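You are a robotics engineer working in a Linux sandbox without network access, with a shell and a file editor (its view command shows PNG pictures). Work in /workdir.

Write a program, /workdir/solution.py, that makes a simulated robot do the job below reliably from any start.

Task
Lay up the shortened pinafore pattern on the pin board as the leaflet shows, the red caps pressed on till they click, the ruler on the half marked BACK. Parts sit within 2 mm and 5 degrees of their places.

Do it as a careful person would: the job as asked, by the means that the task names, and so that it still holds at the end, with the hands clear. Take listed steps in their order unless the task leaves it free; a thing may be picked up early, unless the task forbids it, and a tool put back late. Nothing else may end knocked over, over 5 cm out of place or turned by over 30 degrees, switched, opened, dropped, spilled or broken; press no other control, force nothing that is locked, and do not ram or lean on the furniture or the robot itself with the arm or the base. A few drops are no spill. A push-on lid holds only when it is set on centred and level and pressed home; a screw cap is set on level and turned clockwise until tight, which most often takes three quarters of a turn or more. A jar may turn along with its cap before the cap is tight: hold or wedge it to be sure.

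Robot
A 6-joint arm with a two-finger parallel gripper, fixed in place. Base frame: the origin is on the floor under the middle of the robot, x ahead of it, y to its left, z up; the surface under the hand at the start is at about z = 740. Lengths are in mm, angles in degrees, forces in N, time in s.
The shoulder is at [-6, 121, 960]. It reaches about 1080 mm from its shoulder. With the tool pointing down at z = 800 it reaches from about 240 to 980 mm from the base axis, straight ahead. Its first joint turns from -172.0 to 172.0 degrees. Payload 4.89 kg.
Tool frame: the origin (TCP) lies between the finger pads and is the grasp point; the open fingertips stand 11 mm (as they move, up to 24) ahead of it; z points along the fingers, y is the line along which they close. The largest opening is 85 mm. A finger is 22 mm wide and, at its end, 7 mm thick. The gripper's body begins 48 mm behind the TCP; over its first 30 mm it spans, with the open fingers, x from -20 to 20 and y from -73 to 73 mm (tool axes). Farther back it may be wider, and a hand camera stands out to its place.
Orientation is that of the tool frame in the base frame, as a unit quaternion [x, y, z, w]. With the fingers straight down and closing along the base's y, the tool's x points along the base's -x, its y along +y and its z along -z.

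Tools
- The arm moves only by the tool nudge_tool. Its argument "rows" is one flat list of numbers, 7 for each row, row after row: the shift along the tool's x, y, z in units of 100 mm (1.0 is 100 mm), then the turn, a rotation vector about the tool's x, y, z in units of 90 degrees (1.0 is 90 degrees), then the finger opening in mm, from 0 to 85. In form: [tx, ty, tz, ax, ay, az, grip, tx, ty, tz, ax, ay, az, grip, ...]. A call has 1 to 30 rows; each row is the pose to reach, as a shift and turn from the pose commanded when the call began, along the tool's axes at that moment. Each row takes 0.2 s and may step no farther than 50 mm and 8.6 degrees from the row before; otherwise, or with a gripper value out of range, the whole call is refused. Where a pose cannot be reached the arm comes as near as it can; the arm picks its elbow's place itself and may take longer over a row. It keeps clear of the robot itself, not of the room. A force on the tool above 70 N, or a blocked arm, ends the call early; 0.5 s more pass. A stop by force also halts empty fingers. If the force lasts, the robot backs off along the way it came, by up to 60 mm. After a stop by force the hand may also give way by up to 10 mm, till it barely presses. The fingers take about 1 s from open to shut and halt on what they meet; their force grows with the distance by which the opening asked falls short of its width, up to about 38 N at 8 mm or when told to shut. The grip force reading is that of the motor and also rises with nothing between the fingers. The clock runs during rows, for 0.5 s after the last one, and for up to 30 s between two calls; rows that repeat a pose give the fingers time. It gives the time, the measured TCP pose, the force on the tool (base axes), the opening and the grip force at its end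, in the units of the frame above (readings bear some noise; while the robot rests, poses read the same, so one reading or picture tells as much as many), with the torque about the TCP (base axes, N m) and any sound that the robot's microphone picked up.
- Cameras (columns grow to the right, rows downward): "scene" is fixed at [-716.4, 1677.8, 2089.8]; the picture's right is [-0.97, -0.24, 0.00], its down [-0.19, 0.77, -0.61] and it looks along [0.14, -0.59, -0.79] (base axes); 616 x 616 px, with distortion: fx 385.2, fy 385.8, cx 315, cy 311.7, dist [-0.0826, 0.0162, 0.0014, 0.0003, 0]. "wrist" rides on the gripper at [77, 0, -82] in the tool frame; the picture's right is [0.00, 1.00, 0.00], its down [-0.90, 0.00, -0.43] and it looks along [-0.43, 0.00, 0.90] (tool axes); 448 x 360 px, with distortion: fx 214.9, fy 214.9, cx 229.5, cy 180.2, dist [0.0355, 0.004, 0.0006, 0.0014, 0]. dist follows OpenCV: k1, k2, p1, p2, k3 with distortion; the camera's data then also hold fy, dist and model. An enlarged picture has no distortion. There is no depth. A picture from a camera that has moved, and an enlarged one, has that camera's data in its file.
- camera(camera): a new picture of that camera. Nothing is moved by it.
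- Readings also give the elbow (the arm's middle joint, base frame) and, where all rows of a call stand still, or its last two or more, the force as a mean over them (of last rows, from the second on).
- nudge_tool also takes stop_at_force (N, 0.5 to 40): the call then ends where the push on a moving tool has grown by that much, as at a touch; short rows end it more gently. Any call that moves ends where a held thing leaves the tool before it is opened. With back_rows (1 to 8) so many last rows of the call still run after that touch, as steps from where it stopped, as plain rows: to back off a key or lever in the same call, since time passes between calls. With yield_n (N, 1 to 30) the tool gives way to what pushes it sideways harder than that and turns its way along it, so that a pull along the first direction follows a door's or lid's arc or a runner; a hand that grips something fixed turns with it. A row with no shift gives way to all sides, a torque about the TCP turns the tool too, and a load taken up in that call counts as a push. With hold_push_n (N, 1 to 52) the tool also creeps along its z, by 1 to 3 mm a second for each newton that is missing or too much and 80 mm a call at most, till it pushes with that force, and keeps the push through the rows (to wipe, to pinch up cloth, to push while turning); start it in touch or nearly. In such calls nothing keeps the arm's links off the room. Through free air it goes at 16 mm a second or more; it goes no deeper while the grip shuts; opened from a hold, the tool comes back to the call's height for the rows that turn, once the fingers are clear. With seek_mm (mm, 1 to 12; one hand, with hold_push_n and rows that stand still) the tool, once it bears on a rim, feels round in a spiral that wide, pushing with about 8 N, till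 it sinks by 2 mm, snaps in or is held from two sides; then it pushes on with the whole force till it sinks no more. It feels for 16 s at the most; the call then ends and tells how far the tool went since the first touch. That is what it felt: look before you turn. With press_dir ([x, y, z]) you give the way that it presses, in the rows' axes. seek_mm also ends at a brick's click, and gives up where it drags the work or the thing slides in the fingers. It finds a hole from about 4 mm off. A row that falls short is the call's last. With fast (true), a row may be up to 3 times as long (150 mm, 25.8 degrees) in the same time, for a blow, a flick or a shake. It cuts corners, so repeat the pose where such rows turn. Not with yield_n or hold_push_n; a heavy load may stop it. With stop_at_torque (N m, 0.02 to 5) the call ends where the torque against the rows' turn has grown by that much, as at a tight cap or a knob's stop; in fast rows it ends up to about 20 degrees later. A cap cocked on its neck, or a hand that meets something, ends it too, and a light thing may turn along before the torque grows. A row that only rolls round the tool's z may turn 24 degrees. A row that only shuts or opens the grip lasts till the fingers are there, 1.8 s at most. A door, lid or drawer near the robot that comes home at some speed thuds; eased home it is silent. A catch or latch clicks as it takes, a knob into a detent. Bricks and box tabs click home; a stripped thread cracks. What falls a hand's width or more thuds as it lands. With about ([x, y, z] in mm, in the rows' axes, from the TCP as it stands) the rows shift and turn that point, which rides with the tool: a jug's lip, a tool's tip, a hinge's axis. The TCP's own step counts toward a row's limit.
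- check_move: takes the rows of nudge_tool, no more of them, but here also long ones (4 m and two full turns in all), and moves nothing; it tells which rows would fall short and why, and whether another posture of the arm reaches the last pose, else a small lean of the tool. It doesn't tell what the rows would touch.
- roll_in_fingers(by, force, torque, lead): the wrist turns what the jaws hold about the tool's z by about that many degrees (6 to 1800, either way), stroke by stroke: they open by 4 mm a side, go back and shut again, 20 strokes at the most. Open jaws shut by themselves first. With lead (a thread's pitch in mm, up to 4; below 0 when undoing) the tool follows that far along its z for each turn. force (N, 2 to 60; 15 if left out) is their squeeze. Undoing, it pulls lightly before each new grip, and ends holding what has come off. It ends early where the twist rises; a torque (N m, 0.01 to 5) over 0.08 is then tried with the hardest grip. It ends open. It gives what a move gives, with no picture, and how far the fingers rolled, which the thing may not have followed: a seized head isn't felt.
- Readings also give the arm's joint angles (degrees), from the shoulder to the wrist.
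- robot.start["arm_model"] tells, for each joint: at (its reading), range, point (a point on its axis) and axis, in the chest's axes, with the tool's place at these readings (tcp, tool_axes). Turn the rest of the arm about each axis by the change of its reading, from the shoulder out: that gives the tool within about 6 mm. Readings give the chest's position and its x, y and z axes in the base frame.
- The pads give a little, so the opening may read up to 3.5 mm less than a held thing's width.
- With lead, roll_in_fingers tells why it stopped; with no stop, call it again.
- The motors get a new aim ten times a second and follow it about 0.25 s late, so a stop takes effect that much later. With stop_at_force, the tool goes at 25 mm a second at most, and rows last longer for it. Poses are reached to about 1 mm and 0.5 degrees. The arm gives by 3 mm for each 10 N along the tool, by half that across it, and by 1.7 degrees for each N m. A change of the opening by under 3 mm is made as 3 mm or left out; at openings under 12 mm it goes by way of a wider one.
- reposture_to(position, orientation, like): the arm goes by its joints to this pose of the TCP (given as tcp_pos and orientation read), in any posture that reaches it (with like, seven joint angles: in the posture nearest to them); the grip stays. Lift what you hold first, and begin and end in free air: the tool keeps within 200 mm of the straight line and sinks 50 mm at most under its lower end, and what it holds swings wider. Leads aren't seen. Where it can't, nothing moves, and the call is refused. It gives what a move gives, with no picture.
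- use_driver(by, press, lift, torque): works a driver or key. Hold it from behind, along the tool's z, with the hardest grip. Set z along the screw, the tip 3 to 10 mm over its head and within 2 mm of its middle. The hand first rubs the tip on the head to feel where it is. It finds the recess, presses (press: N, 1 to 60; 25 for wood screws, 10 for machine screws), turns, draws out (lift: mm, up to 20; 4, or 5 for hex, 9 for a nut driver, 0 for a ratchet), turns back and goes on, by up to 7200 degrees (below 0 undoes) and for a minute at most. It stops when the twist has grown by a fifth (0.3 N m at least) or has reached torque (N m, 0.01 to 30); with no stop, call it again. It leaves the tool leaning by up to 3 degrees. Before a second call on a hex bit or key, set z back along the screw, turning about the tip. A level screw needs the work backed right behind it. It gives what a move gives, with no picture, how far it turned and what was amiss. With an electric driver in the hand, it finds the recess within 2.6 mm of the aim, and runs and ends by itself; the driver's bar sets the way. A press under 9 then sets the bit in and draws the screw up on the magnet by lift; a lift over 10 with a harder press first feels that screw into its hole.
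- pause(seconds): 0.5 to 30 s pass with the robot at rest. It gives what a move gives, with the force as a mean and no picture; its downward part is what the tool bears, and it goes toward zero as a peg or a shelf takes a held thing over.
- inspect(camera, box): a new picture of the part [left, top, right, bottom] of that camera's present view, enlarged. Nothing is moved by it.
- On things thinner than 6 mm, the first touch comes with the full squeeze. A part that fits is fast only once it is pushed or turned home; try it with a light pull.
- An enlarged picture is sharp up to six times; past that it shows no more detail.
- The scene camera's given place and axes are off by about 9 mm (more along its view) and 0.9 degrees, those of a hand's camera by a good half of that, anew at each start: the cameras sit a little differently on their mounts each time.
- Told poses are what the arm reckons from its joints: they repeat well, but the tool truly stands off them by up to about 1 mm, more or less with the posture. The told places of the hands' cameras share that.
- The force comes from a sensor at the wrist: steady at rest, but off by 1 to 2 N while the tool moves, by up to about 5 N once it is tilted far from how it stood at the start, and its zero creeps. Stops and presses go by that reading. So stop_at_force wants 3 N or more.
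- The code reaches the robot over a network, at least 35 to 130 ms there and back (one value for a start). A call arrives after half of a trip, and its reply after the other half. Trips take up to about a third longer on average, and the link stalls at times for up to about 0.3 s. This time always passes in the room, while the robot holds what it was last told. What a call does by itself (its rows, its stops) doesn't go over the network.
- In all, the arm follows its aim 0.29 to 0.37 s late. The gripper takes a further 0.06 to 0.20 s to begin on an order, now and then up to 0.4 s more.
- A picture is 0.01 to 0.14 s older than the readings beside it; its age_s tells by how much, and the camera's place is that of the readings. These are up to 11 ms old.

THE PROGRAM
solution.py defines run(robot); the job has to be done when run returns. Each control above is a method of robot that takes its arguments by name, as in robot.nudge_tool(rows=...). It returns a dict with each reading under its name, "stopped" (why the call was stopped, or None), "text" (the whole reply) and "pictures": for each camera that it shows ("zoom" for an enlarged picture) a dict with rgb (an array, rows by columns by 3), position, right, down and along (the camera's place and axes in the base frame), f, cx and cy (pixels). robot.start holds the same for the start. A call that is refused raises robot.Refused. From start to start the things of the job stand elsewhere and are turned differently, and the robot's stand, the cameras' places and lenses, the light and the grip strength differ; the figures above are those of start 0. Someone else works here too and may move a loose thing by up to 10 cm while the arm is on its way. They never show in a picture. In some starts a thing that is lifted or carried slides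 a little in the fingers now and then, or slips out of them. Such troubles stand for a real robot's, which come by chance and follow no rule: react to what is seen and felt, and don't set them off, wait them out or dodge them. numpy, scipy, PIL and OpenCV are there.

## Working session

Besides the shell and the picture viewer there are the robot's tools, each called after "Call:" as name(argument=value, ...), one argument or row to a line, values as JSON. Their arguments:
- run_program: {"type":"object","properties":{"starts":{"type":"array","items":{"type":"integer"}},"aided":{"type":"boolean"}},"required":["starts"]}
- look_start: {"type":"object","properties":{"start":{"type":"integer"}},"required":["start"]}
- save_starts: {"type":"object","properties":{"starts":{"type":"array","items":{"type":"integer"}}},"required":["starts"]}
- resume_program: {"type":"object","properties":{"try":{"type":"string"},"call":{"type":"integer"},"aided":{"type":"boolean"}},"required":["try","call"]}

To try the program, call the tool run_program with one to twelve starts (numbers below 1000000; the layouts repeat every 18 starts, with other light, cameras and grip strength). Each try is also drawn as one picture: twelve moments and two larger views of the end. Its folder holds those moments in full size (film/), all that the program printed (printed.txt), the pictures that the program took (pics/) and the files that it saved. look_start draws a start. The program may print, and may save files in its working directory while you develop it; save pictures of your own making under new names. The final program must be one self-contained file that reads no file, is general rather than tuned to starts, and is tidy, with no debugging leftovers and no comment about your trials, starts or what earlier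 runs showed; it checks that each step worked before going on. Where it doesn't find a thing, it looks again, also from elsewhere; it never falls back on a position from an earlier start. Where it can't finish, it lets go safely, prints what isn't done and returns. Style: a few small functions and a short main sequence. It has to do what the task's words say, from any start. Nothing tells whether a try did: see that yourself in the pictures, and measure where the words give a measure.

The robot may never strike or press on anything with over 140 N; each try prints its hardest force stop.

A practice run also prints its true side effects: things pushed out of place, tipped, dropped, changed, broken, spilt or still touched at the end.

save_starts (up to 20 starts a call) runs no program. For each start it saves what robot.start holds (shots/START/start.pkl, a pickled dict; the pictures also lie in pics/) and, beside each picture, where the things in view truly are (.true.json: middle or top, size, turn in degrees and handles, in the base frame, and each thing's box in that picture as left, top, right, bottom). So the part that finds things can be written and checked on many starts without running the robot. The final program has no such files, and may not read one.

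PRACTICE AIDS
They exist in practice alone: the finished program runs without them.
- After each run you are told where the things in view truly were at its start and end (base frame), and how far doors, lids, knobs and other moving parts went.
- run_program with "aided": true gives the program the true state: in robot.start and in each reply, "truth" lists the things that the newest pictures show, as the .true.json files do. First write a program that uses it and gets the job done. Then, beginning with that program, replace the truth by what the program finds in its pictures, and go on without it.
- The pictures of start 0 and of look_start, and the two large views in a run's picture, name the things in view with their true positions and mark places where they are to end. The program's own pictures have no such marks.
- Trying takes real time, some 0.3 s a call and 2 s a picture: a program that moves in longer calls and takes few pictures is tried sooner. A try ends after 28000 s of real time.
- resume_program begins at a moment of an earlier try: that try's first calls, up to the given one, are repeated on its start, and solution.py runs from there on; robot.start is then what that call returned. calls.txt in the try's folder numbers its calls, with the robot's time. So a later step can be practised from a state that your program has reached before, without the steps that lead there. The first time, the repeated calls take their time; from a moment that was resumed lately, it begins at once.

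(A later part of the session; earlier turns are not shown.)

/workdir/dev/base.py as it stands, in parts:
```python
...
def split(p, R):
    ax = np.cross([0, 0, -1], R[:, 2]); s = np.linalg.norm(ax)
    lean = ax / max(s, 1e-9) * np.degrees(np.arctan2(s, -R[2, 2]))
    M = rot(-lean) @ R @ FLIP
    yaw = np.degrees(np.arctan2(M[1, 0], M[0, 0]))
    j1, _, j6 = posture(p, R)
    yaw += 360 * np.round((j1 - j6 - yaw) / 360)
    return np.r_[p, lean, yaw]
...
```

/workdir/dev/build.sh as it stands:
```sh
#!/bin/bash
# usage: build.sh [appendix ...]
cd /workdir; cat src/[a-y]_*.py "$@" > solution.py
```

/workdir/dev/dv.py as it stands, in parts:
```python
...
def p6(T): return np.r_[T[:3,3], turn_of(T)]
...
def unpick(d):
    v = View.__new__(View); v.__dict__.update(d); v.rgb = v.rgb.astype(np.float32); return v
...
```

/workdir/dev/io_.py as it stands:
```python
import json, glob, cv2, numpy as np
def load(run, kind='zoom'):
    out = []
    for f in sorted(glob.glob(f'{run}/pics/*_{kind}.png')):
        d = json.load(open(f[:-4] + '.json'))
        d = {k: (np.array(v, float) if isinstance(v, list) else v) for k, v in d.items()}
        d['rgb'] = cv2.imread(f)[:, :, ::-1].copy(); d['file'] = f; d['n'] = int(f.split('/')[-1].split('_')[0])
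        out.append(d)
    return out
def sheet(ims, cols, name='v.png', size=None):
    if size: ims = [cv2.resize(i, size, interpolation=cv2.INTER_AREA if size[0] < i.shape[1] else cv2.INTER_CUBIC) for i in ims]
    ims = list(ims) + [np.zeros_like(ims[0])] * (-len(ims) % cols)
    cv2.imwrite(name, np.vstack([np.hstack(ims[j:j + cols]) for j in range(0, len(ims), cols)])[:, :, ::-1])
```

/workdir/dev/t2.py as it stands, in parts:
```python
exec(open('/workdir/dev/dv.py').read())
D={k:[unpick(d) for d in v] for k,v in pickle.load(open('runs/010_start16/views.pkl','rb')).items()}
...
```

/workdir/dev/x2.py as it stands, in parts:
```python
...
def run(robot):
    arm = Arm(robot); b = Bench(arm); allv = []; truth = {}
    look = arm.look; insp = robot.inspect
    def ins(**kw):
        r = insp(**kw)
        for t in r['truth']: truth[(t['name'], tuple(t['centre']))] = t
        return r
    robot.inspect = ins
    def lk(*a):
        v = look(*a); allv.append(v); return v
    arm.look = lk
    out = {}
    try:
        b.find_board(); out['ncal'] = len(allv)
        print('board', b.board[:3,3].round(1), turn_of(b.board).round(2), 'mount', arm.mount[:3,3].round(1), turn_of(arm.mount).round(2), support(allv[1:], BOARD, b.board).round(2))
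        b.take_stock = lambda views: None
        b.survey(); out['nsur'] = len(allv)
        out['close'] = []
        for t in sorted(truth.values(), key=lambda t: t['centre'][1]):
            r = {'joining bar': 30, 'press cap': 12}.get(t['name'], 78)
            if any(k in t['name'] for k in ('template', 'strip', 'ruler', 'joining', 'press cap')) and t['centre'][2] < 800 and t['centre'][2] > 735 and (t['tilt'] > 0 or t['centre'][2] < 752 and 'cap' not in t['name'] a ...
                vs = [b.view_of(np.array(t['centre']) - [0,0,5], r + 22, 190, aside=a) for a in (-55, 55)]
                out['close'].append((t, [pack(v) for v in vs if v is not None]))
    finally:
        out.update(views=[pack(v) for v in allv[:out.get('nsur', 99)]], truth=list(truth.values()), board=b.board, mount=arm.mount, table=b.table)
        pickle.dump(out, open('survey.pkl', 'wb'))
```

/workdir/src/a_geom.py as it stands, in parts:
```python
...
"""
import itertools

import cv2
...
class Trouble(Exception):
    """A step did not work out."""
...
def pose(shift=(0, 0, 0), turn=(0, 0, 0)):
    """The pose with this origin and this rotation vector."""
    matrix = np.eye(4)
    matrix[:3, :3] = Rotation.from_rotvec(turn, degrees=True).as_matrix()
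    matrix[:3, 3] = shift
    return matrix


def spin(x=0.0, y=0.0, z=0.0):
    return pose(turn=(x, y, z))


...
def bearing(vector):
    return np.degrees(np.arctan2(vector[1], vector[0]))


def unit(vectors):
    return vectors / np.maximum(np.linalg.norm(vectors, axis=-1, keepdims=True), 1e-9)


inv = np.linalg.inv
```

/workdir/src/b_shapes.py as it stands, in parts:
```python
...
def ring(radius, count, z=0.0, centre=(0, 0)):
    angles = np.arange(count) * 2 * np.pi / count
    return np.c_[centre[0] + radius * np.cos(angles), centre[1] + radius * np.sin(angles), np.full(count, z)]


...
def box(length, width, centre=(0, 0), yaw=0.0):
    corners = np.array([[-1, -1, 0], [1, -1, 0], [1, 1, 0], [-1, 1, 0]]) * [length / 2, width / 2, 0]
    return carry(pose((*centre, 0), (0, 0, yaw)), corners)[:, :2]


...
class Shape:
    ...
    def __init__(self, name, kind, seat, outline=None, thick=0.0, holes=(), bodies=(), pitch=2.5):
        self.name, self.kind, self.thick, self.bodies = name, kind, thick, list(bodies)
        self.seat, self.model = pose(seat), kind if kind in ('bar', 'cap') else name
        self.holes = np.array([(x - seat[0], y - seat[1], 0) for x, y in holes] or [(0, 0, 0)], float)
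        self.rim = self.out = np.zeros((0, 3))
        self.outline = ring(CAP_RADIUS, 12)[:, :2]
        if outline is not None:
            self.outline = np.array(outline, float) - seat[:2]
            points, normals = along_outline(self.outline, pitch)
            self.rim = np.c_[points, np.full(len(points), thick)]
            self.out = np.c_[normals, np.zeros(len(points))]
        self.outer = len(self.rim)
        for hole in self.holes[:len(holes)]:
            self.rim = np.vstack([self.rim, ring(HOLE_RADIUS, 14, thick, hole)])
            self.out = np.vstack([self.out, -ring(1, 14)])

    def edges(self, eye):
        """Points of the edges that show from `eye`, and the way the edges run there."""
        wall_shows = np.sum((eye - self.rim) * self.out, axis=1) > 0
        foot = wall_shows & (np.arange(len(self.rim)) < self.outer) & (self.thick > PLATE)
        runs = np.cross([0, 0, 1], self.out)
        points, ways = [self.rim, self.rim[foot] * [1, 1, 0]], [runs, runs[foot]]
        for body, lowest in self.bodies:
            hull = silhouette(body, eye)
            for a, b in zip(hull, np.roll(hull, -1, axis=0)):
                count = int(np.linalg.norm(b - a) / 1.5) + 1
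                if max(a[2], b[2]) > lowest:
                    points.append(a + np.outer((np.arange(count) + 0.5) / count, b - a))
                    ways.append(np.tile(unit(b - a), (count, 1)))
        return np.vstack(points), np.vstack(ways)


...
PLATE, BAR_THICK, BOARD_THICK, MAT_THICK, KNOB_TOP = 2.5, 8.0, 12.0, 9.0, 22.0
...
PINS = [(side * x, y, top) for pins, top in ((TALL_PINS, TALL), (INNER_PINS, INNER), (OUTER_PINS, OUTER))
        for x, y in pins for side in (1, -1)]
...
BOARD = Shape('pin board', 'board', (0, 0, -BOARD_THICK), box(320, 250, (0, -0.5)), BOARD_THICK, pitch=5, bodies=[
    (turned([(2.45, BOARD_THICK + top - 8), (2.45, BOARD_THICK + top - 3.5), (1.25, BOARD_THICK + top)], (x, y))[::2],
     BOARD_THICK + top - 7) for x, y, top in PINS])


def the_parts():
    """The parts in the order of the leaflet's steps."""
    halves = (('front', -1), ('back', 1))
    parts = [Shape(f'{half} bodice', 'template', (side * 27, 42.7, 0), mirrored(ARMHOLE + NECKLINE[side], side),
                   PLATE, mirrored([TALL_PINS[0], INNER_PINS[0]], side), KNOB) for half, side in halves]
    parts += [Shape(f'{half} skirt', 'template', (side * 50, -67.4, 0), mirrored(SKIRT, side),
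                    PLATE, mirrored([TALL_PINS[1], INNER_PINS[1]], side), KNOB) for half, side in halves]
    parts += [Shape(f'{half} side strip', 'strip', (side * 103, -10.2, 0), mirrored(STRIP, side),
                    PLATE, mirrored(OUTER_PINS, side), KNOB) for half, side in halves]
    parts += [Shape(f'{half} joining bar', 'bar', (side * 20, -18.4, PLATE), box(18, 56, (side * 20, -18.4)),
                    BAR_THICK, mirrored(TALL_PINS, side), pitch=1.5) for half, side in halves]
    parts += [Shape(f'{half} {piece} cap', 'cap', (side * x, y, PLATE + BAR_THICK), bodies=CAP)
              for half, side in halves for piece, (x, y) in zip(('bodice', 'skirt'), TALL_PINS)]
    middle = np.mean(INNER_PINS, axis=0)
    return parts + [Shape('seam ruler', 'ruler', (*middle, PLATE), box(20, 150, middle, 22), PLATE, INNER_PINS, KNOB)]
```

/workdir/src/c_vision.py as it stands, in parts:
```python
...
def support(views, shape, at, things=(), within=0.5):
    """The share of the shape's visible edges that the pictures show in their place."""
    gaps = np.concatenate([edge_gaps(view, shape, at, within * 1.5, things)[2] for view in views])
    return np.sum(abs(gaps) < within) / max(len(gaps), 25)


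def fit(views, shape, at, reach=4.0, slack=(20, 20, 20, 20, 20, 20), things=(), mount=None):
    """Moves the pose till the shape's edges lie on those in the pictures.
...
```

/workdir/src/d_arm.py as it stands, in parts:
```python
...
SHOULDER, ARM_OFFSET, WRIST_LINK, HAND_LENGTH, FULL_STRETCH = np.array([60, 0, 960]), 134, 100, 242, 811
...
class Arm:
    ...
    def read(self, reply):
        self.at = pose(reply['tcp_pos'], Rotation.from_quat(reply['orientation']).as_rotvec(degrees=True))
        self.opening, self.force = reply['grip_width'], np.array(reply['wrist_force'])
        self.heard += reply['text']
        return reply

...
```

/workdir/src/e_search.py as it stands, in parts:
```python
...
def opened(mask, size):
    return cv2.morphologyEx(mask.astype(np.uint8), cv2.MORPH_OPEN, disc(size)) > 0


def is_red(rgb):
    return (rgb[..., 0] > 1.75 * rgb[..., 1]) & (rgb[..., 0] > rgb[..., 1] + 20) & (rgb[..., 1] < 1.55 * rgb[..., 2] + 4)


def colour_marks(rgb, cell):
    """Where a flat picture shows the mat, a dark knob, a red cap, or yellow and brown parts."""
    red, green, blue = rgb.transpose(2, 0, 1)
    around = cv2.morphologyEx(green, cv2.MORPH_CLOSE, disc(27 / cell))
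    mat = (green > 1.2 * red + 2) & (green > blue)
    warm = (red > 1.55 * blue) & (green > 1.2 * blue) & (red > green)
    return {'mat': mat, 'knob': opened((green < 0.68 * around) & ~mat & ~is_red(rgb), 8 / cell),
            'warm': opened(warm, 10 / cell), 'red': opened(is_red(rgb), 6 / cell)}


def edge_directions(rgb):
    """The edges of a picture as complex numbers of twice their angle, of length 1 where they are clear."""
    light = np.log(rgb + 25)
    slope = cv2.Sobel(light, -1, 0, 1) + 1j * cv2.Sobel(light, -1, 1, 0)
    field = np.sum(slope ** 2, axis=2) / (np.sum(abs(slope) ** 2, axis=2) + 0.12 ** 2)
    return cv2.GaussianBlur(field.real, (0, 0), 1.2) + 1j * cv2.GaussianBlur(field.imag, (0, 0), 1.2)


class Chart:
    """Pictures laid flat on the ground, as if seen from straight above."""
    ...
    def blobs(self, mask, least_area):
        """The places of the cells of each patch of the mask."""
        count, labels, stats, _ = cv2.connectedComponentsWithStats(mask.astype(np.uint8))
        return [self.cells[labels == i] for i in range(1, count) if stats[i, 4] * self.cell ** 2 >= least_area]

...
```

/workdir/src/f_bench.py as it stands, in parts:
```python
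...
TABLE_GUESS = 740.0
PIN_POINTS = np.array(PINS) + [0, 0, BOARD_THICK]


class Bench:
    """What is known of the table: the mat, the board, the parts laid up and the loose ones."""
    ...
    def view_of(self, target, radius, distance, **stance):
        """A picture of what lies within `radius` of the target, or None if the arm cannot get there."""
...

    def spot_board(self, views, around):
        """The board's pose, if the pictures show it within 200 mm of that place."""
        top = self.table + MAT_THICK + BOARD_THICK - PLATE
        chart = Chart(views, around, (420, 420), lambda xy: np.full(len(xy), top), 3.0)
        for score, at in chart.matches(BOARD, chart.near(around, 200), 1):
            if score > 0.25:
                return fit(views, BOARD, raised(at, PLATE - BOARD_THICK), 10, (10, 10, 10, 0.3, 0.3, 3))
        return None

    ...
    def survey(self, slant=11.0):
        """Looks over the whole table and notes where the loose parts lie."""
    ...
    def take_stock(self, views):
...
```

View /workdir/v.png

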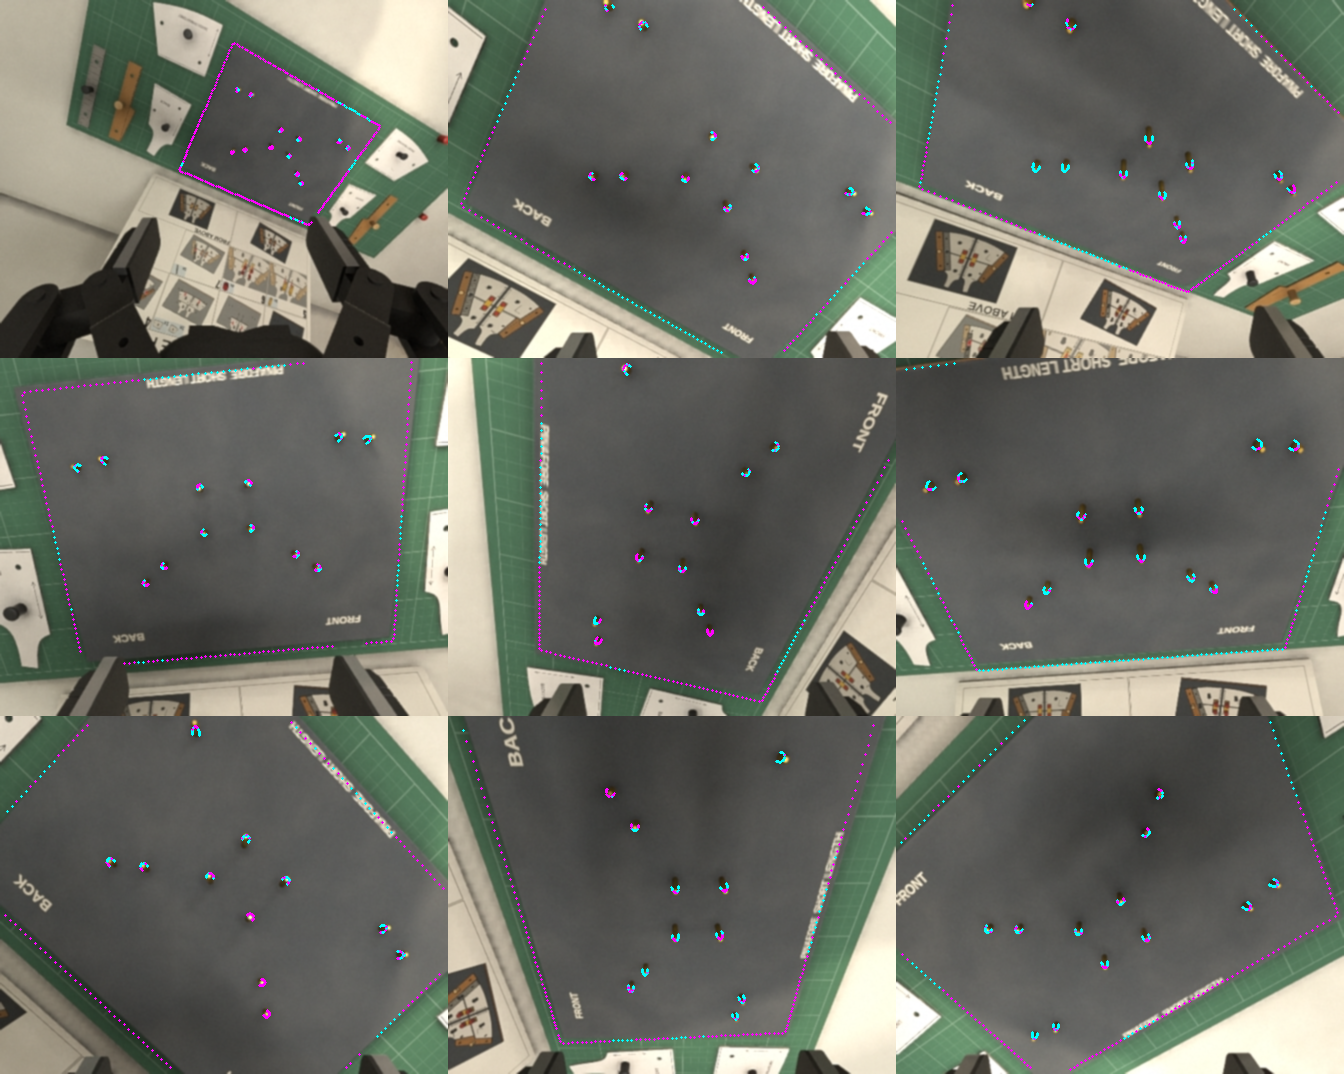

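```bash
cd /workdir && python3 - <<'EOF'
import re
s = open('src/b_shapes.py').read()
s = s.replace("""     BOARD_THICK + top - 7) for x, y, top in PINS])
""", """     BOARD_THICK + top - 7) for x, y, top in PINS])
BOARD.leave_out((abs(BOARD.rim[:, 0]) < 70) & (BOARD.rim[:, 1] < 0))  # the title runs close along this stretch
""")
s = s.replace('''    def edges(self, eye):''', '''    def leave_out(self, unclear):
        self.rim, self.out, self.outer = self.rim[~unclear], self.out[~unclear], self.outer - unclear.sum()

    def edges(self, eye):''')
open('src/b_shapes.py','w').write(s)
s = open('src/a_geom.py').read()
s = s.replace('''def unit(vectors):''', '''def levelled(matrix):
    return pose(matrix[:3, 3], (0, 0, bearing(matrix[:3, 0])))


def unit(vectors):''')
open('src/a_geom.py','w').write(s)
EOF
cat > dev/t4.py <<'EOF'
exec(open('/workdir/dev/dv.py').read())
from multiprocessing import Pool
def runs():
    out = {}
    for f in sorted(glob.glob('/workdir/runs/01[1-4]_start*/survey.pkl')): out[int(f.split('start')[1].split('/')[0])] = f
    return out
class A: pass
def calib(V, first):
    mount = np.eye(4); b = Bench(None); view = V[0]; target=(650,300)
    for v in V: v.camera = v.told
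    chart = Chart([view], target, (500, 600), lambda xy: np.full(len(xy), b.table + MAT_THICK), 3.0)
    green = chart.blobs(opened(chart.marks['mat'], 3), 8000)
    board = b.spot_board([view], np.vstack(green).mean(axis=0))
    views=[]
    for view in V[1:]:
        view.camera = view.told@mount
        views.append(view)
        if len(views) == 1:
            ways = [fit(views, BOARD, levelled(board) @ spin(z=half), 10, (10, 10, 10, .1, .1, 3)) for half in (0, 180)]
            board = max(ways, key=lambda at: support(views, BOARD, at, within=0.8))
        else:
            board = fit(views, BOARD, levelled(board), 7, (10, 10, 10, 0.1, 0.1, 3), mount=mount)
    return board, mount, support(views,BOARD,board)
def job(a):
    n, seed = a
    d = pickle.load(open(runs()[n],'rb'))
    V = [unpick(v) for v in d['views'][:d.get('ncal', 9)]]
    M = d['mount'] if n != 16 else pose((-3.29,1,-9.74))
    rng = np.random.default_rng(seed*100+n)
    if seed:
        E = pose(rng.normal(0,1,3)*[4,4,7], rng.normal(0,0.5,3))
        for v in V: v.told = v.told @ M @ inv(E)
    else: E = M
    try: board, mount, s = calib(V, None)
    except Exception as e: return n, seed, 'EXC', repr(e)
    return n, seed, p6(board), p6(inv(E)@mount), round(s,2), p6(E)
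if __name__ == '__main__':
    with Pool(8) as p:
        for r in p.map(job, [(n,s) for n in sorted(runs()) for s in range(4)]):
            if r[1]==0 or r[2] is 'EXC' or r[4] < 0.7 or abs(r[3]).max()>1: print(*r)
EOF
nproc; time OMP_NUM_THREADS=1 python3 dev/t4.py 2>&1 | grep -v -i syntax
```

```text
2
  if r[1]==0 or r[2] is 'EXC' or r[4] < 0.7 or abs(r[3]).max()>1: print(*r)
0 0 [627.11 476.82 746.77   0.02  -0.02 178.78] [ 25.3  -20.95  22.2   -1.28  -1.17   2.12] 0.4 [ 0.25  5.4  -8.11 -0.2  -0.07 -0.2 ]
0 1 [631.78 491.92 748.47   0.01   0.05 179.64] [ 14.05 -12.98 -21.91  -1.77  -0.84   1.57] 0.42 [-4.63  1.16  5.47  0.27 -0.48  0.54]
0 2 [ 634.1   469.77  749.     -0.02   -0.02 -179.81] [ 6.98 -6.64 15.39 -0.5  -0.26  0.3 ] 0.51 [ 1.26 -1.71 -3.54  0.14  0.51  0.19]
0 3 [635.64 478.91 745.45   0.18   0.02 179.24] [  1.49  -3.91 -15.65  -0.29  -0.85   1.1 ] 0.5 [-1.14 -3.76 -0.36 -0.01 -0.04 -0.36]
1 0 [695.59 309.71 749.79  -0.33   0.1  -89.86] [-0.17 -0.25 -0.11 -0.05  0.06 -0.09] 0.81 [ 2.16  6.58  8.32  0.38  0.07 -0.29]
1 2 [695.8  309.72 749.37  -0.19  -0.04 -89.93] [ 0.08  1.57  0.76  0.38 -0.01 -0.02] 0.69 [  7.72  -2.43 -14.5   -0.4    0.86   0.14]
2 0 [751.04 260.67 749.83   0.08   0.14  83.99] [ 0.14 -0.18  0.03 -0.03 -0.05  0.09] 0.84 [ 1.53  2.26 -0.4  -0.3   0.01 -0.63]
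3 0 [695.56 210.1  749.66  -0.14   0.07 -90.13] [-0.05 -0.12 -0.03 -0.02  0.01  0.  ] 0.82 [ 2.12  6.14 -0.7   0.15 -0.22  0.41]
4 0 [645.48 410.81 749.07  -0.03   0.15 -90.14] [ 0.11  0.14 -0.07  0.02 -0.02 -0.02] 0.76 [ 0.41 -2.23  3.42 -0.43  0.25  0.16]
4 2 [628.48 363.87 757.87  -0.1    0.01  -1.64] [-13.98   5.41 -25.61   0.69   1.32   1.47] 0.11 [ 3.76  0.67 15.71  0.55  0.03 -0.42]
5 0 [745.14 310.   749.51  -0.1    0.22 -89.77] [ 0.14  0.04 -0.07 -0.   -0.04  0.05] 0.78 [-0.17  4.82 -1.56  0.36 -0.01 -0.08]
6 0 [645.68 260.38 749.73   0.01   0.12 -90.47] [-0.23  0.02 -0.15 -0.02  0.11 -0.21] 0.8 [-0.74  4.5  -2.34  0.48 -0.29  0.49]
6 2 [638.27 531.4  750.08   0.    -0.01  -2.31] [  3.71   5.19 -25.47   0.11  -1.04   1.11] 0.23 [ 2.77 -0.37  9.67  0.26 -0.1  -0.22]
7 0 [695.68 311.08 750.09   0.04  -0.07 -90.07] [-0.09  0.03  0.06  0.    0.02  0.02] 0.74 [ 3.29  0.78 -4.08  0.62 -0.84  0.84]
8 0 [644.38 310.69 748.3   -0.16   0.16 -90.21] [ 0.14 -0.04 -0.06 -0.02 -0.03  0.03] 0.87 [-0.64 -1.54 -9.27 -0.01 -0.12  0.28]
8 1 [644.61 310.57 748.24  -0.14   0.1  -90.31] [ 0.11  1.19  0.27  0.2  -0.07  0.1 ] 0.8 [11.7   0.21 14.09 -0.59  0.34  0.55]
9 0 [695.39 259.56 748.8   -0.11   0.1  -89.97] [ 0.03 -0.03 -0.04 -0.01 -0.01  0.01] 0.84 [ 0.89  0.36  1.69 -0.08 -0.23  0.61]
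10 0 [644.57 310.12 749.57  -0.18   0.11 -90.12] [-0.03 -0.01 -0.02 -0.    0.01 -0.02] 0.87 [ 1.33  3.3  -8.89  0.32  0.24 -0.33]
11 0 [645.9  409.77 749.51  -0.05   0.03 -90.13] [-0.02 -0.18  0.08 -0.03 -0.01  0.02] 0.68 [-3.77 -1.18  2.75 -0.16 -0.02  0.46]
11 1 [645.9  409.77 749.5   -0.05   0.04 -90.13] [-0.01 -0.21  0.09 -0.04 -0.01  0.02] 0.68 [-1.23 -3.35  0.88 -0.33  0.08  1.22]
11 2 [645.89 409.77 749.51  -0.05   0.03 -90.13] [-0.01 -0.2   0.08 -0.03 -0.01  0.02] 0.68 [-4.9  -0.11 -7.54  0.18  0.3  -0.87]
11 3 [645.9  409.77 749.5   -0.05   0.04 -90.12] [-0.03 -0.19  0.09 -0.03 -0.01  0.02] 0.68 [ 1.7   2.89  0.43  0.45 -0.11 -0.33]
12 0 [644.93 409.63 749.22  -0.1    0.11 -89.77] [ 0.06  0.04 -0.1  -0.01 -0.02  0.03] 0.82 [-4.12 -2.81  1.38  0.59 -0.28 -0.12]
13 0 [645.78 259.93 749.49  -0.11   0.12 -89.98] [ 0.02 -0.02  0.01 -0.   -0.01  0.03] 0.75 [ 3.32 -1.66  4.28 -0.19  0.17 -0.41]
14 0 [631.4  311.7  749.15  -0.04   0.08 -92.37] [ 0.14  0.05 -0.03  0.   -0.04  0.05] 0.8 [ 2.99 -4.08 -4.6   0.32  0.37  0.28]
15 0 [645.03 310.81 749.48  -0.12   0.2  -89.81] [ 0.01 -0.08 -0.04 -0.02  0.01 -0.02] 0.89 [ 3.5   2.61 -0.52  0.18 -0.32  0.18]
16 0 [644.68 409.66 749.48  -0.22   0.15 -89.6 ] [-0.35  1.01 -0.58  0.04  0.13  0.03] 0.76 [-3.29  1.   -9.74  0.    0.    0.  ]
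16 3 [648.97 395.35 758.91  -0.    -0.1  -93.26] [-8.9   1.81 12.76  0.91  0.46  3.24] 0.19 [-10.33   2.44 -13.86  -0.04   0.63   0.18]
17 0 [644.87 359.97 749.53   0.01   0.09 -89.66] [ 0.07  0.04  0.02  0.   -0.02  0.01] 0.81 [-2.57 -1.01 -9.04  0.29 -0.13 -0.34]
real	2m29.305s
user	4m26.173s
sys	0m28.038s
```

```bash
cd /workdir && python3 - <<'EOF'
s = open('src/b_shapes.py').read()
s = s.replace("""BOARD.leave_out((abs(BOARD.rim[:, 0]) < 70) & (BOARD.rim[:, 1] < 0))  # the title runs close along this stretch
""", """BOARD.clear = (abs(BOARD.rim[:, 0]) > 70) | (BOARD.rim[:, 1] > 0)  # the title runs close along the rest
""")
s = s.replace('''    def leave_out(self, unclear):
        self.rim, self.out, self.outer = self.rim[~unclear], self.out[~unclear], self.outer - unclear.sum()

''', '')
s = s.replace('''            self.out = np.vstack([self.out, -ring(1, 14)])
''', '''            self.out = np.vstack([self.out, -ring(1, 14)])
        self.clear = np.ones(len(self.rim), bool)
''')
s = s.replace('''        foot = wall_shows & (np.arange(len(self.rim)) < self.outer) & (self.thick > PLATE)
''', '''        foot = self.clear & wall_shows & (np.arange(len(self.rim)) < self.outer) & (self.thick > PLATE)
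''')
s = s.replace('''[self.rim, self.rim[foot] * [1, 1, 0]], [runs, runs[foot]]''', '''[self.rim[self.clear], self.rim[foot] * [1, 1, 0]], [runs[self.clear], runs[foot]]''')
open('src/b_shapes.py','w').write(s)
s = open('dev/t4.py').read()
s = s.replace("is 'EXC'", "== 'EXC'").replace("if r[1]==0 or r[2] == 'EXC' or r[4] < 0.7 or abs(r[3]).max()>1", "if isinstance(r[2], str) or r[4] < 0.66 or abs(r[3]).max()>1.2").replace('Pool(8)','Pool(2)').replace('range(4)','range(6)')
open('dev/t4.py','w').write(s)
EOF
time OMP_NUM_THREADS=1 python3 dev/t4.py 2>&1
```

```text
0 3 [635.64 478.91 745.45   0.18   0.02 179.24] [  1.49  -3.91 -15.65  -0.29  -0.85   1.1 ] 0.5 [-1.14 -3.76 -0.36 -0.01 -0.04 -0.36]
0 4 [636.87 439.12 754.25  -0.03   0.05 176.83] [  3.44  11.01 -23.06  -0.31   0.22  -0.63] 0.39 [-3.5  -8.18 11.76  0.07 -0.62 -0.2 ]
1 2 [695.8  309.72 749.37  -0.19  -0.04 -89.93] [ 0.08  1.57  0.76  0.38 -0.01 -0.02] 0.69 [  7.72  -2.43 -14.5   -0.4    0.86   0.14]
1 3 [706.68 312.26 762.05   0.11  -0.1   88.11] [ 0.79  6.12  1.58  0.81 -1.35  1.77] 0.17 [  1.6   -6.46 -12.86  -0.51  -0.04  -0.88]
4 2 [628.43 363.79 757.46  -0.1   -0.01  -1.68] [-13.98   5.17 -25.65   0.7    1.3    1.51] 0.11 [ 3.76  0.67 15.71  0.55  0.03 -0.42]
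8 4 [657.46 310.29 746.32   0.06  -0.03 -93.41] [-0.26  9.    8.86  0.28 -1.86  2.31] 0.24 [ -2.45  -9.81 -16.58   0.08   0.66  -0.4 ]
16 3 [648.97 395.35 758.91  -0.    -0.1  -93.26] [-8.9   1.81 12.76  0.91  0.46  3.24] 0.19 [-10.33   2.44 -13.86  -0.04   0.63   0.18]
real	3m22.100s
user	6m7.016s
sys	0m28.998s
```

```bash
cd /workdir && cat >> dev/dv.py <<'EOF'
def surveys():
    out = {}
    for f in sorted(glob.glob('/workdir/runs/01[1-4]_start*/survey.pkl')): out[int(f.split('start')[1].split('/')[0])] = f
    return dict(sorted(out.items()))
EOF
cat > dev/t5.py <<'EOF'
exec(open('/workdir/dev/dv.py').read())
ims=[]
for n,f in surveys().items():
    d = pickle.load(open(f,'rb'))
    ims.append(d['views'][0]['rgb'][:290])
sheet(ims[:12],3,'v.png')
EOF
python3 dev/t5.py
```

```text
(no output)
```

View /workdir/v.png

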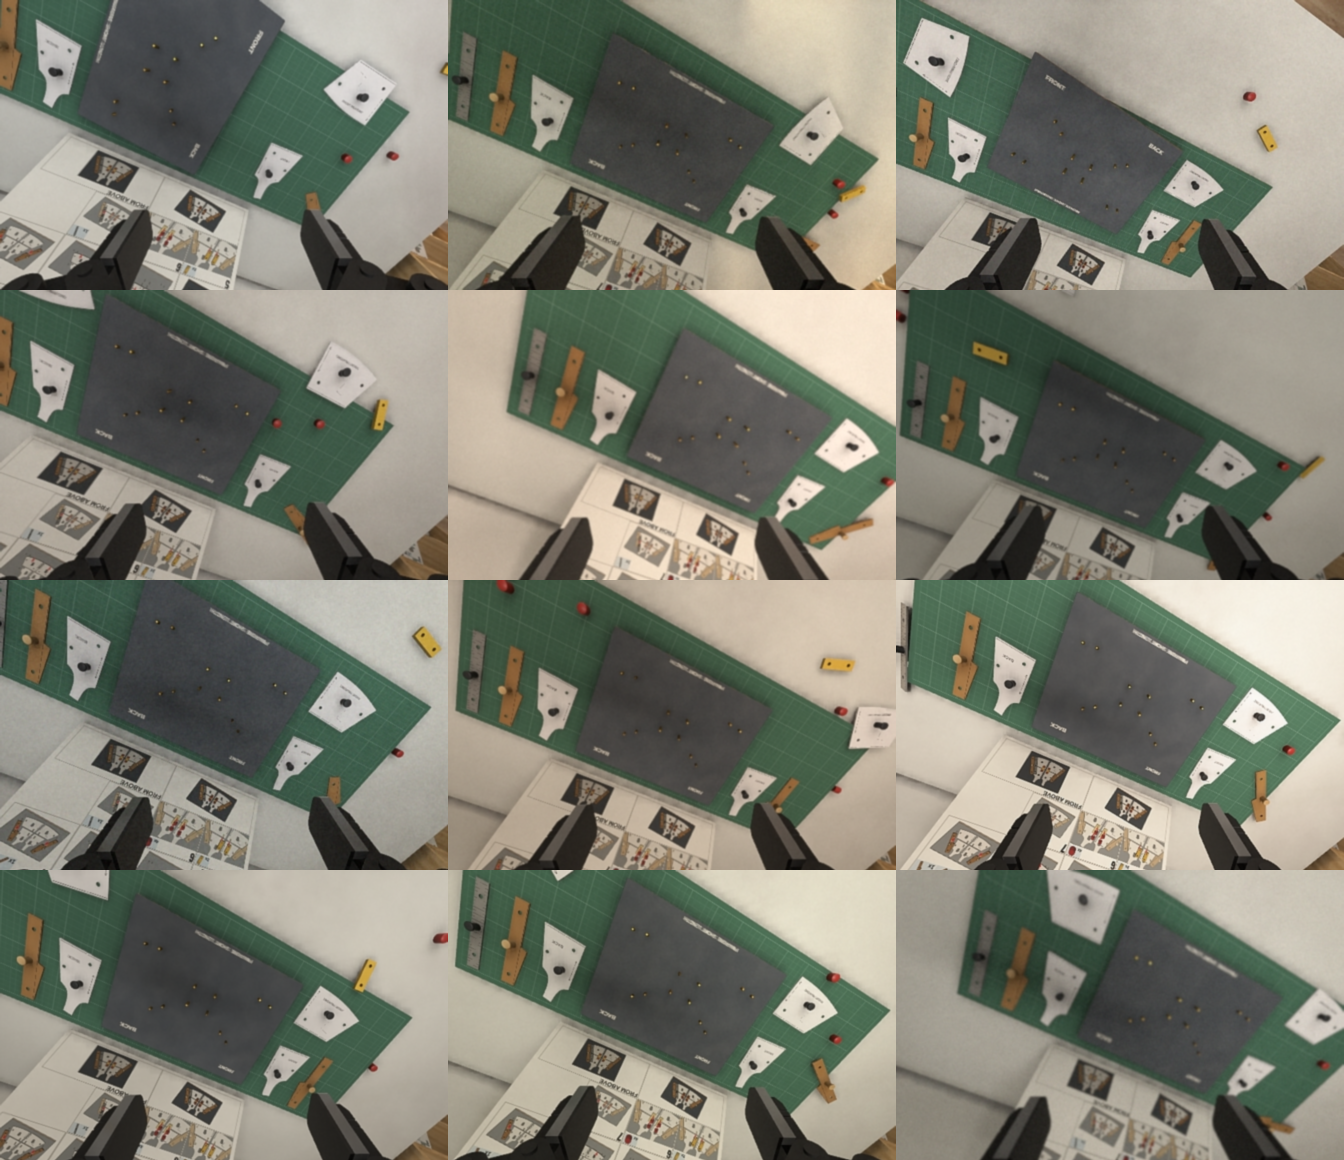

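```bash
cd /workdir && python3 - <<'EOF'
s = open('src/e_search.py').read()
s = s.replace('''    return {'mat': mat, 'knob': opened((green < 0.68 * around) & ~mat & ~is_red(rgb), 8 / cell),
''', '''    slate = ~mat & (red < 1.35 * blue) & (green < 1.25 * np.median(green[mat] if mat.any() else 0))
    return {'mat': mat, 'slate': slate, 'knob': opened((green < 0.68 * around) & ~mat & ~is_red(rgb), 8 / cell),
''')
open('src/e_search.py','w').write(s)
EOF
cat > dev/t4.py <<'EOF'
exec(open('/workdir/dev/dv.py').read())
from multiprocessing import Pool
def spot(view, around, top=761):
    chart = Chart([view], around, (400, 400), lambda xy: np.full(len(xy), top - PLATE), 2.5)
    cells = max(chart.blobs(opened(chart.marks['slate'], 9), 0), key=len)
    middle, sides, yaw = cv2.minAreaRect(cells.astype(np.float32))
    return middle, sides, yaw, len(cells)*2.5**2/80000
for n,f in surveys().items():
    d = pickle.load(open(f,'rb'))
    V = [unpick(v) for v in d['views'][:2]]
    M = d['mount'] if n != 16 else pose((-3.29,1,-9.74))
    for v in V: v.camera = v.told @ M
    t = [t for t in d['truth'] if t['name']=='pin board'][0]
    m,s,y,a = spot(V[0], (650,300))
    print(n, t['centre'][:2], np.array(m), np.array(s), round(y,1), round(a,2))
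EOF
time OMP_NUM_THREADS=1 python3 dev/t4.py 2>&1
```

```text
0 [613.0, 175.0] [613.08 175.35] [250.7  319.84] 86.1 0.81
1 [695.0, 310.0] [693.75 310.  ] [320.  252.5] 90.0 0.98
2 [751.0, 260.0] [746.05 261.53] [322.22 262.98] 84.1 1.0
3 [695.0, 210.0] [693.75 208.75] [322.5 252.5] 90.0 0.98
4 [645.0, 410.0] [646.25 410.  ] [252.5 325. ] 0.0 0.99
5 [745.0, 310.0] [743.75 310.  ] [252.5 320. ] -0.0 0.98
6 [645.0, 260.0] [644.11 259.38] [320.61 251.12] 89.3 0.97
7 [695.0, 310.0] [695. 310.] [325. 255.] 90.0 1.0
8 [645.0, 310.0] [642.5 310. ] [250. 320.] 0.0 0.99
9 [695.0, 260.0] [695.   258.75] [250.  317.5] 0.0 0.97
10 [645.0, 310.0] [642.5  308.75] [250.  317.5] 0.0 0.97
11 [645.0, 410.0] [645.  407.5] [250. 320.] -0.0 0.98
12 [645.0, 410.0] [643.75 408.75] [322.5 252.5] 90.0 0.98
13 [645.0, 260.0] [645.   258.75] [250.  317.5] -0.0 0.97
14 [631.0, 312.0] [630.55 311.06] [322.35 252.54] 87.6 0.98
15 [645.0, 310.0] [642.5 310. ] [320. 250.] 90.0 0.98
16 [645.0, 410.0] [643.75 407.5 ] [252.5 320. ] 0.0 0.98
17 [645.0, 360.0] [643.75 358.75] [252.5 322.5] -0.0 1.0
real	0m1.611s
user	0m1.273s
sys	0m0.330s
```

```bash
cd /workdir && cat > dev/t4.py <<'EOF'
exec(open('/workdir/dev/dv.py').read())
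from multiprocessing import Pool
def spot(view, around, top=761):
    chart = Chart([view], around, (400, 400), lambda xy: np.full(len(xy), top - PLATE), 2.5)
    cells = max(chart.blobs(opened(chart.marks['slate'], 9), 0), key=len)
    middle, sides, yaw = cv2.minAreaRect(cells.astype(np.float32))
    return pose((*middle, top-12), (0,0,yaw + 90*(sides[0]<sides[1])))
def calib(V):
    for v in V: v.camera = v.told
    rough = spot(V[0], (650,300)); views = V[1:]
    for k,(nearer, half) in enumerate(itertools.product((0,-10,10),(0,180))):
        mount = pose((0,0,nearer)); board = rough @ spin(z=half)
        for v in views: v.camera = v.told @ mount
        for reach in (12, 7, 4):
            board = fit(views, BOARD, levelled(board), reach, (10, 10, 10, 0.1, 0.1, 3), mount=mount)
        s = support(views,BOARD,board)
        if s > 0.62: break
    return board, mount, s, k
def job(a):
    n, seed = a
    d = pickle.load(open(surveys()[n],'rb'))
    V = [unpick(v) for v in d['views'][:d.get('ncal', 9)]]
    M = d['mount'] if n != 16 else pose((-3.64,2,-10.3),(0.04,0.13,0.03))
    rng = np.random.default_rng(seed*100+n)
    if seed:
        E = pose(rng.normal(0,1,3)*[4.5,4.5,9], rng.normal(0,0.6,3))
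        for v in V: v.told = v.told @ M @ inv(E)
    else: E = M
    board, mount, s, k = calib(V)
    return n, seed, p6(board), p6(inv(E)@mount), round(s,2), k, p6(E)
if __name__ == '__main__':
    with Pool(2) as p:
        for r in p.imap(job, [(n,s) for n in surveys() for s in range(4)]):
            if r[4] < 0.66 or abs(r[3]).max()>1.2 or r[5]>1: print(*r, flush=True)
EOF
time OMP_NUM_THREADS=1 python3 dev/t4.py 2>&1
```

```text
1 2 [703.1  297.38 754.83  -0.11   0.13 -89.78] [-6.59  1.06 27.43  0.01 -0.84 -0.04] 0.16 5 [  8.68  -2.73 -18.65  -0.48   1.04   0.17]
2 1 [736.08 252.18 744.67   0.02   0.03 -95.44] [ -0.68 -19.33   1.02  -0.74  -0.07  -0.31] 0.15 5 [ 2.82  9.74  8.6  -0.65 -0.36  0.52]
2 3 [751.02 260.92 749.19  -0.04   0.12  84.13] [ 0.71  0.8   1.12  0.18 -0.11  0.01] 0.74 2 [ -0.12  -2.95 -21.54  -0.12  -0.26   1.04]
7 1 [705.01 318.9  749.6    0.13  -0.12 -89.25] [ 1.01  5.83 10.54 -0.06  0.6  -0.58] 0.3 5 [ 1.71 -8.49 -0.4   1.07 -0.9   0.36]
8 1 [648.46 297.04 748.08  -0.05   0.09 -90.46] [-13.67  -2.96  -1.55  -0.19  -0.13   0.26] 0.36 5 [13.16  0.23 18.12 -0.71  0.41  0.65]
8 2 [651.49 316.32 746.23   0.04   0.16 -89.66] [ 1.09  4.75 17.56  0.34  0.27 -0.35] 0.26 5 [ -1.25  -6.81 -12.45   0.45  -0.36  -0.34]
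8 3 [644.38 310.69 748.3   -0.16   0.17 -90.21] [ 0.13 -0.04 -0.06 -0.02 -0.03  0.02] 0.86 3 [  5.32   1.18 -13.37   0.02  -0.     0.42]
9 1 [693.51 254.41 745.86  -0.05  -0.35 -90.49] [-1.89  0.37  7.94  1.47 -0.51  0.62] 0.3 5 [ 3.75  5.03  0.01 -0.76  0.45  0.23]
9 3 [678.5  271.63 749.95  -0.11   0.09 -86.84] [11.53 -5.29  5.46  1.06  1.2  -1.58] 0.18 5 [-6.91  4.86 -5.7  -1.   -1.45  0.03]
11 2 [646.04 409.8  749.17  -0.06   0.01 -90.13] [ 0.04  0.79  0.56  0.14 -0.02  0.04] 0.65 1 [-5.51 -0.12 -9.7   0.22  0.36 -1.04]
13 1 [640.2  240.03 747.53   0.09   0.02 -89.69] [ -9.08 -17.95   8.72  -0.65  -1.08  -0.41] 0.14 5 [ 7.17  2.37 -0.53 -1.34  0.59  1.47]
13 3 [642.49 266.05 748.75   0.09  -0.18 -90.63] [4.03 0.74 3.93 0.91 0.37 0.79] 0.24 5 [-0.47  5.4  -3.47  0.19 -1.47 -0.37]
15 1 [654.88 311.87 747.16   0.14   0.11 -90.07] [-1.95  2.21 14.33 -0.43 -0.21  0.26] 0.25 5 [ 4.62 -8.83 -6.53  0.55  0.01 -0.54]
15 3 [645.76 310.42 749.53  -0.16   0.21 -89.91] [-0.26  1.35  0.25  0.15 -0.07  0.05] 0.7 3 [ 2.67  0.29 -8.68  0.53  1.02  0.37]
16 3 [644.67 409.66 749.48  -0.22   0.16 -89.59] [-0.01  0.01 -0.02  0.    0.01 -0.  ] 0.77 3 [-11.62   2.75 -17.82  -0.05   0.76   0.22]
real	2m54.061s
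user	5m42.372s
sys	0m1.326s
```

```bash
cd /workdir && python3 - <<'EOF'
s = open('dev/t4.py').read()
a = s.index('def calib'); b = s.index('def job')
s = s[:a] + '''import copy
def board_only(view):
    plain = copy.copy(view)
    area = opened(~opened(~colour_marks(view.rgb, 3)['slate'], 11), 25)
    plain.rgb = cv2.GaussianBlur(np.dstack([area * np.float32(255)] * 3), (0, 0), 1)
    return plain
def calib(V):
    for v in V: v.camera = v.told
    rough = spot(V[0], (650,300)); views = V[1:]; mount = np.eye(4); slack = (30,30,30,.1,.1,5)
    plains = [board_only(v) for v in views]
    for reach in (40, 8): rough = fit(plains, BOARD, levelled(rough), reach, slack, mount=mount)
    for v in views: v.camera = v.told @ mount
    board = max([rough @ spin(z=h) for h in (0,180)], key=lambda at: support(views, BOARD, at, within=2))
    for reach in (4, 2, 1.5): board = fit(views, BOARD, levelled(board), reach, slack, mount=mount)
    return board, mount, support(views,BOARD,board), 0
''' + s[b:]
open('dev/t4.py','w').write(s)
EOF
time OMP_NUM_THREADS=1 python3 dev/t4.py 2>&1
```

```text
real	1m57.875s
user	3m47.219s
sys	0m2.452s
```

```bash
cd /workdir && python3 - <<'EOF'
s = open('src/a_geom.py').read()
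s = s.replace("import itertools\n", "import copy\nimport itertools\n")
open('src/a_geom.py','w').write(s)

s = open('src/e_search.py').read()
s = s.replace('''def edge_directions(rgb):''', '''def board_only(view):
    """A copy of the view that shows nothing but the area of the board."""
    plain = copy.copy(view)
    area = opened(~opened(~colour_marks(view.rgb, 3)['slate'], 11), 25)
    plain.rgb = cv2.GaussianBlur(np.dstack([area * np.float32(255)] * 3), (0, 0), 1)
    return plain


def rectangle(points):
    """The middle, the long and short side and the long side's direction of the box round the points."""
    middle, sides, yaw = cv2.minAreaRect(points.astype(np.float32))
    return middle, sorted(sides)[::-1], yaw + 90 * (sides[0] < sides[1])


def level(height):
    return lambda xy: np.full(len(xy), height - PLATE)


def edge_directions(rgb):''')
s = s.replace('"""Where a flat picture shows the mat, a dark knob, a red cap, or yellow and brown parts."""', '"""Where a picture shows the mat, the board, a dark knob, a red cap, or yellow and brown parts."""')
open('src/e_search.py','w').write(s)

s = open('src/f_bench.py').read()
a = s.index('    def spot_board'); b = s.index('    def survey')
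s = s[:a] + '''    def spot_board(self, target):
        """The board's rough pose, if it shows in a picture taken over that place."""
        for _ in range(3):
            view = self.view_of((*target, self.table), 600, 450)
            if view is None:
                break
            chart = Chart([view], target, (450, 450), level(self.table + MAT_THICK + BOARD_THICK), 2.5)
            patches = chart.blobs(opened(chart.marks['slate'], 9), 15000)
            if not patches:
                break
            target, sides, yaw = rectangle(max(patches, key=len))
            if np.allclose(sides, (320, 250), atol=30):
                return pose((*target, self.table + MAT_THICK), (0, 0, yaw))
        return None

    def calibrate(self, board):
        """Fits the board and the camera's mount to views from all round; the pins tell its ends apart."""
        outward, mount, slack = bearing(board[:3, 3] - SHOULDER), np.eye(4), (30, 30, 30, 0.1, 0.1, 5)
        stances = ((0, 11), (0, 38), (-40, 5), (-110, 20), (-40, 30), (10, -12), (55, 25), (110, 15))
        views = [self.view_of(board[:3, 3] + [0, 0, 20], 170, 270, yaw=outward + turn, slant=slant)
                 for turn, slant in stances]
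        views = [view for view in views if view is not None]
        areas = [board_only(view) for view in views]
        for reach in (40, 8):
            board = fit(areas, BOARD, levelled(board), reach, slack, mount=mount)
        for view in views:
            view.camera = view.told @ mount
        board = max((board, board @ spin(z=180)), key=lambda at: support(views, BOARD, at, within=2))
        for reach in (4, 2, 1.5):
            board = fit(views, BOARD, levelled(board), reach, slack, mount=mount)
        if len(views) >= 4 and support(views, BOARD, board) > 0.5:
            self.board, self.arm.mount, self.table = board, mount, board[2, 3] - MAT_THICK

    def find_board(self):
        for target in ((650, 300), (600, 100), (550, 500), (450, 250), (750, 250)):
            rough = self.spot_board(target)
            if rough is not None:
                self.calibrate(rough)
            if self.board is not None:
                return
        raise Trouble('the pin board was not found')

    def find_mat(self, views):
        """The mat's pose, with x pointing away from the robot, and its outline."""
        chart = Chart(views, self.board[:3, 3], (400, 650), level(self.table + MAT_THICK), 2.0)
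        middle, sides, yaw = rectangle(np.vstack(chart.blobs(opened(chart.marks['mat'], 3), 8000)))
        self.mat, self.mat_outline = pose((*middle, self.table), (0, 0, yaw % 180 - 90)), box(*sides[::-1])

''' + s[b:]
s = s.replace("PIN_POINTS = np.array(PINS) + [0, 0, BOARD_THICK]\n", "")
open('src/f_bench.py','w').write(s)
EOF
dev/build.sh dev/x2.py
cat > dev/t6.py <<'EOF'
exec(open('/workdir/dev/dv.py').read())
import time
from multiprocessing import Pool
def bench(n):
    d = pickle.load(open(surveys()[n],'rb'))
    V = [unpick(v) for v in d['views'][d['ncal']:d['nsur']]]
    for v in V: v.camera = v.told @ d['mount']
    b = Bench(None); b.board = d['board']; b.table = d['table']
    return d, V, b
def things(d):
    return [t for t in d['truth'] if any(k in t['name'] for k in ('template','side strip','seam ruler','joining','press cap')) and 735 < t['centre'][2] < 800]
def job(n):
    d, V, b = bench(n); t0 = time.process_time()
    b.take_stock(V); dt = time.process_time()-t0
    T = things(d); out = [f'--- {n} mat {p6(b.mat)[[0,1,5]]} {b.mat_outline.max(0)*2} views {len(V)} cpu {dt:.1f} truths {len(T)} loose {len(b.loose)}']
    used = set()
    for t in T:
        key = t['name'].replace(' template','').replace('press cap','cap').replace('joining bar','bar')
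        c = [(np.linalg.norm(at[:2,3]-t['centre'][:2]), i) for i,(p,at) in enumerate(b.loose) if p.model==key]
        e,i = min(c) if c else (999,-1)
        sc = [s for s,p,at in b.found if i>=0 and at is b.loose[i][1]]
        if e<25: used.add(i)
        if e > 14 or sc[0] < 0.3: out.append(f"  {key} {t['centre']} tilt {t['tilt']} err {e:.0f} score {np.round(sc,2)}")
    for i,(p,at) in enumerate(b.loose):
        if i not in used: out.append(f'  EXTRA {p.model} {p6(at)}')
    return '\n'.join(out)
if __name__ == '__main__':
    with Pool(2) as p:
        for r in p.imap(job, [n for n in surveys() if n != 16 or '014' in surveys()[n]]): print(r, flush=True)
EOF
time OMP_NUM_THREADS=1 python3 dev/t6.py 2>&1
```

```text
--- 0 mat [634.07 210.81   0.  ] [320. 798.] views 15 cpu 9.8 truths 13 loose 13
  back bodice [711.0, -22.0, 760.0] tilt 0 err 16 score [0.79]
  front bodice [711.0, 442.0, 760.0] tilt 0 err 14 score [0.81]
--- 1 mat [684.61 309.74   0.  ] [318. 796.] views 15 cpu 9.4 truths 13 loose 13
  back bodice [761.0, 78.0, 760.0] tilt 0 err 14 score [0.76]
  front bodice [761.0, 543.0, 760.0] tilt 0 err 16 score [0.79]
--- 2 mat [785.01 260.66   0.  ] [320. 800.] views 15 cpu 9.8 truths 13 loose 13
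  back bodice [861.0, 28.0, 760.0] tilt 0 err 15 score [0.77]
  front bodice [861.0, 493.0, 760.0] tilt 0 err 15 score [0.79]
--- 3 mat [684.58 210.1    0.  ] [318. 796.] views 15 cpu 9.8 truths 13 loose 13
  back bodice [761.0, -22.0, 760.0] tilt 0 err 15 score [0.78]
  front bodice [761.0, 443.0, 760.0] tilt 0 err 16 score [0.78]
--- 4 mat [634.48 409.8    0.  ] [318. 798.] views 15 cpu 8.9 truths 13 loose 13
  back bodice [711.0, 178.0, 760.0] tilt 0 err 15 score [0.79]
--- 5 mat [734.16 308.99   0.  ] [318. 798.] views 15 cpu 8.8 truths 13 loose 13
--- 6 mat [634.69 259.36   0.  ] [322. 802.] views 15 cpu 8.9 truths 13 loose 13
  back bodice [711.0, 28.0, 760.0] tilt 0 err 16 score [0.75]
--- 7 mat [684.68 310.06   0.  ] [318. 798.] views 15 cpu 8.7 truths 13 loose 13
  back bodice [761.0, 78.0, 760.0] tilt 0 err 15 score [0.79]
--- 8 mat [633.39 309.69   0.  ] [318. 798.] views 15 cpu 7.7 truths 13 loose 13
  back bodice [711.0, 78.0, 760.0] tilt 0 err 17 score [0.72]
  back skirt [429.0, 68.0, 756.0] tilt 4 err 14 score [0.71]
  front bodice [711.0, 543.0, 760.0] tilt 0 err 14 score [0.73]
--- 9 mat [684.39 258.57   0.  ] [318. 798.] views 15 cpu 9.6 truths 13 loose 13
  front bodice [761.0, 493.0, 760.0] tilt 0 err 17 score [0.75]
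--- 10 mat [633.57 309.12   0.  ] [318. 798.] views 15 cpu 9.6 truths 13 loose 13
  back bodice [711.0, 78.0, 760.0] tilt 0 err 14 score [0.76]
  front bodice [711.0, 543.0, 760.0] tilt 0 err 17 score [0.75]
  front skirt [552.0, 557.0, 760.0] tilt 0 err 15 score [0.74]
--- 11 mat [634.92 408.77   0.  ] [318. 798.] views 15 cpu 9.6 truths 13 loose 13
  front bodice [711.0, 642.0, 760.0] tilt 0 err 16 score [0.79]
--- 12 mat [633.94 409.62   0.  ] [318. 800.] views 15 cpu 9.7 truths 13 loose 13
  back bodice [711.0, 178.0, 760.0] tilt 0 err 15 score [0.78]
  front bodice [711.0, 642.0, 760.0] tilt 0 err 15 score [0.78]
--- 13 mat [634.79 259.93   0.  ] [318. 800.] views 15 cpu 8.6 truths 13 loose 13
  back bodice [711.0, 28.0, 760.0] tilt 0 err 15 score [0.81]
  front bodice [711.0, 493.0, 760.0] tilt 0 err 16 score [0.81]
--- 14 mat [620.82 311.98  -2.38] [319.11 799.15] views 15 cpu 11.0 truths 13 loose 13
  front bodice [707.0, 542.0, 760.0] tilt 0 err 17 score [0.73]
--- 15 mat [634.03 309.8    0.  ] [318. 798.] views 15 cpu 9.6 truths 13 loose 13
  back bodice [711.0, 78.0, 760.0] tilt 0 err 14 score [0.74]
  front bodice [711.0, 542.0, 760.0] tilt 0 err 15 score [0.72]
  front skirt [553.0, 557.0, 760.0] tilt 0 err 14 score [0.74]
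--- 17 mat [633.87 359.96   0.  ] [318. 800.] views 15 cpu 8.4 truths 13 loose 13
  back bodice [711.0, 128.0, 760.0] tilt 0 err 15 score [0.79]
  front bodice [711.0, 593.0, 760.0] tilt 0 err 16 score [0.79]
real	1m24.787s
user	2m30.024s
sys	0m9.004s
```

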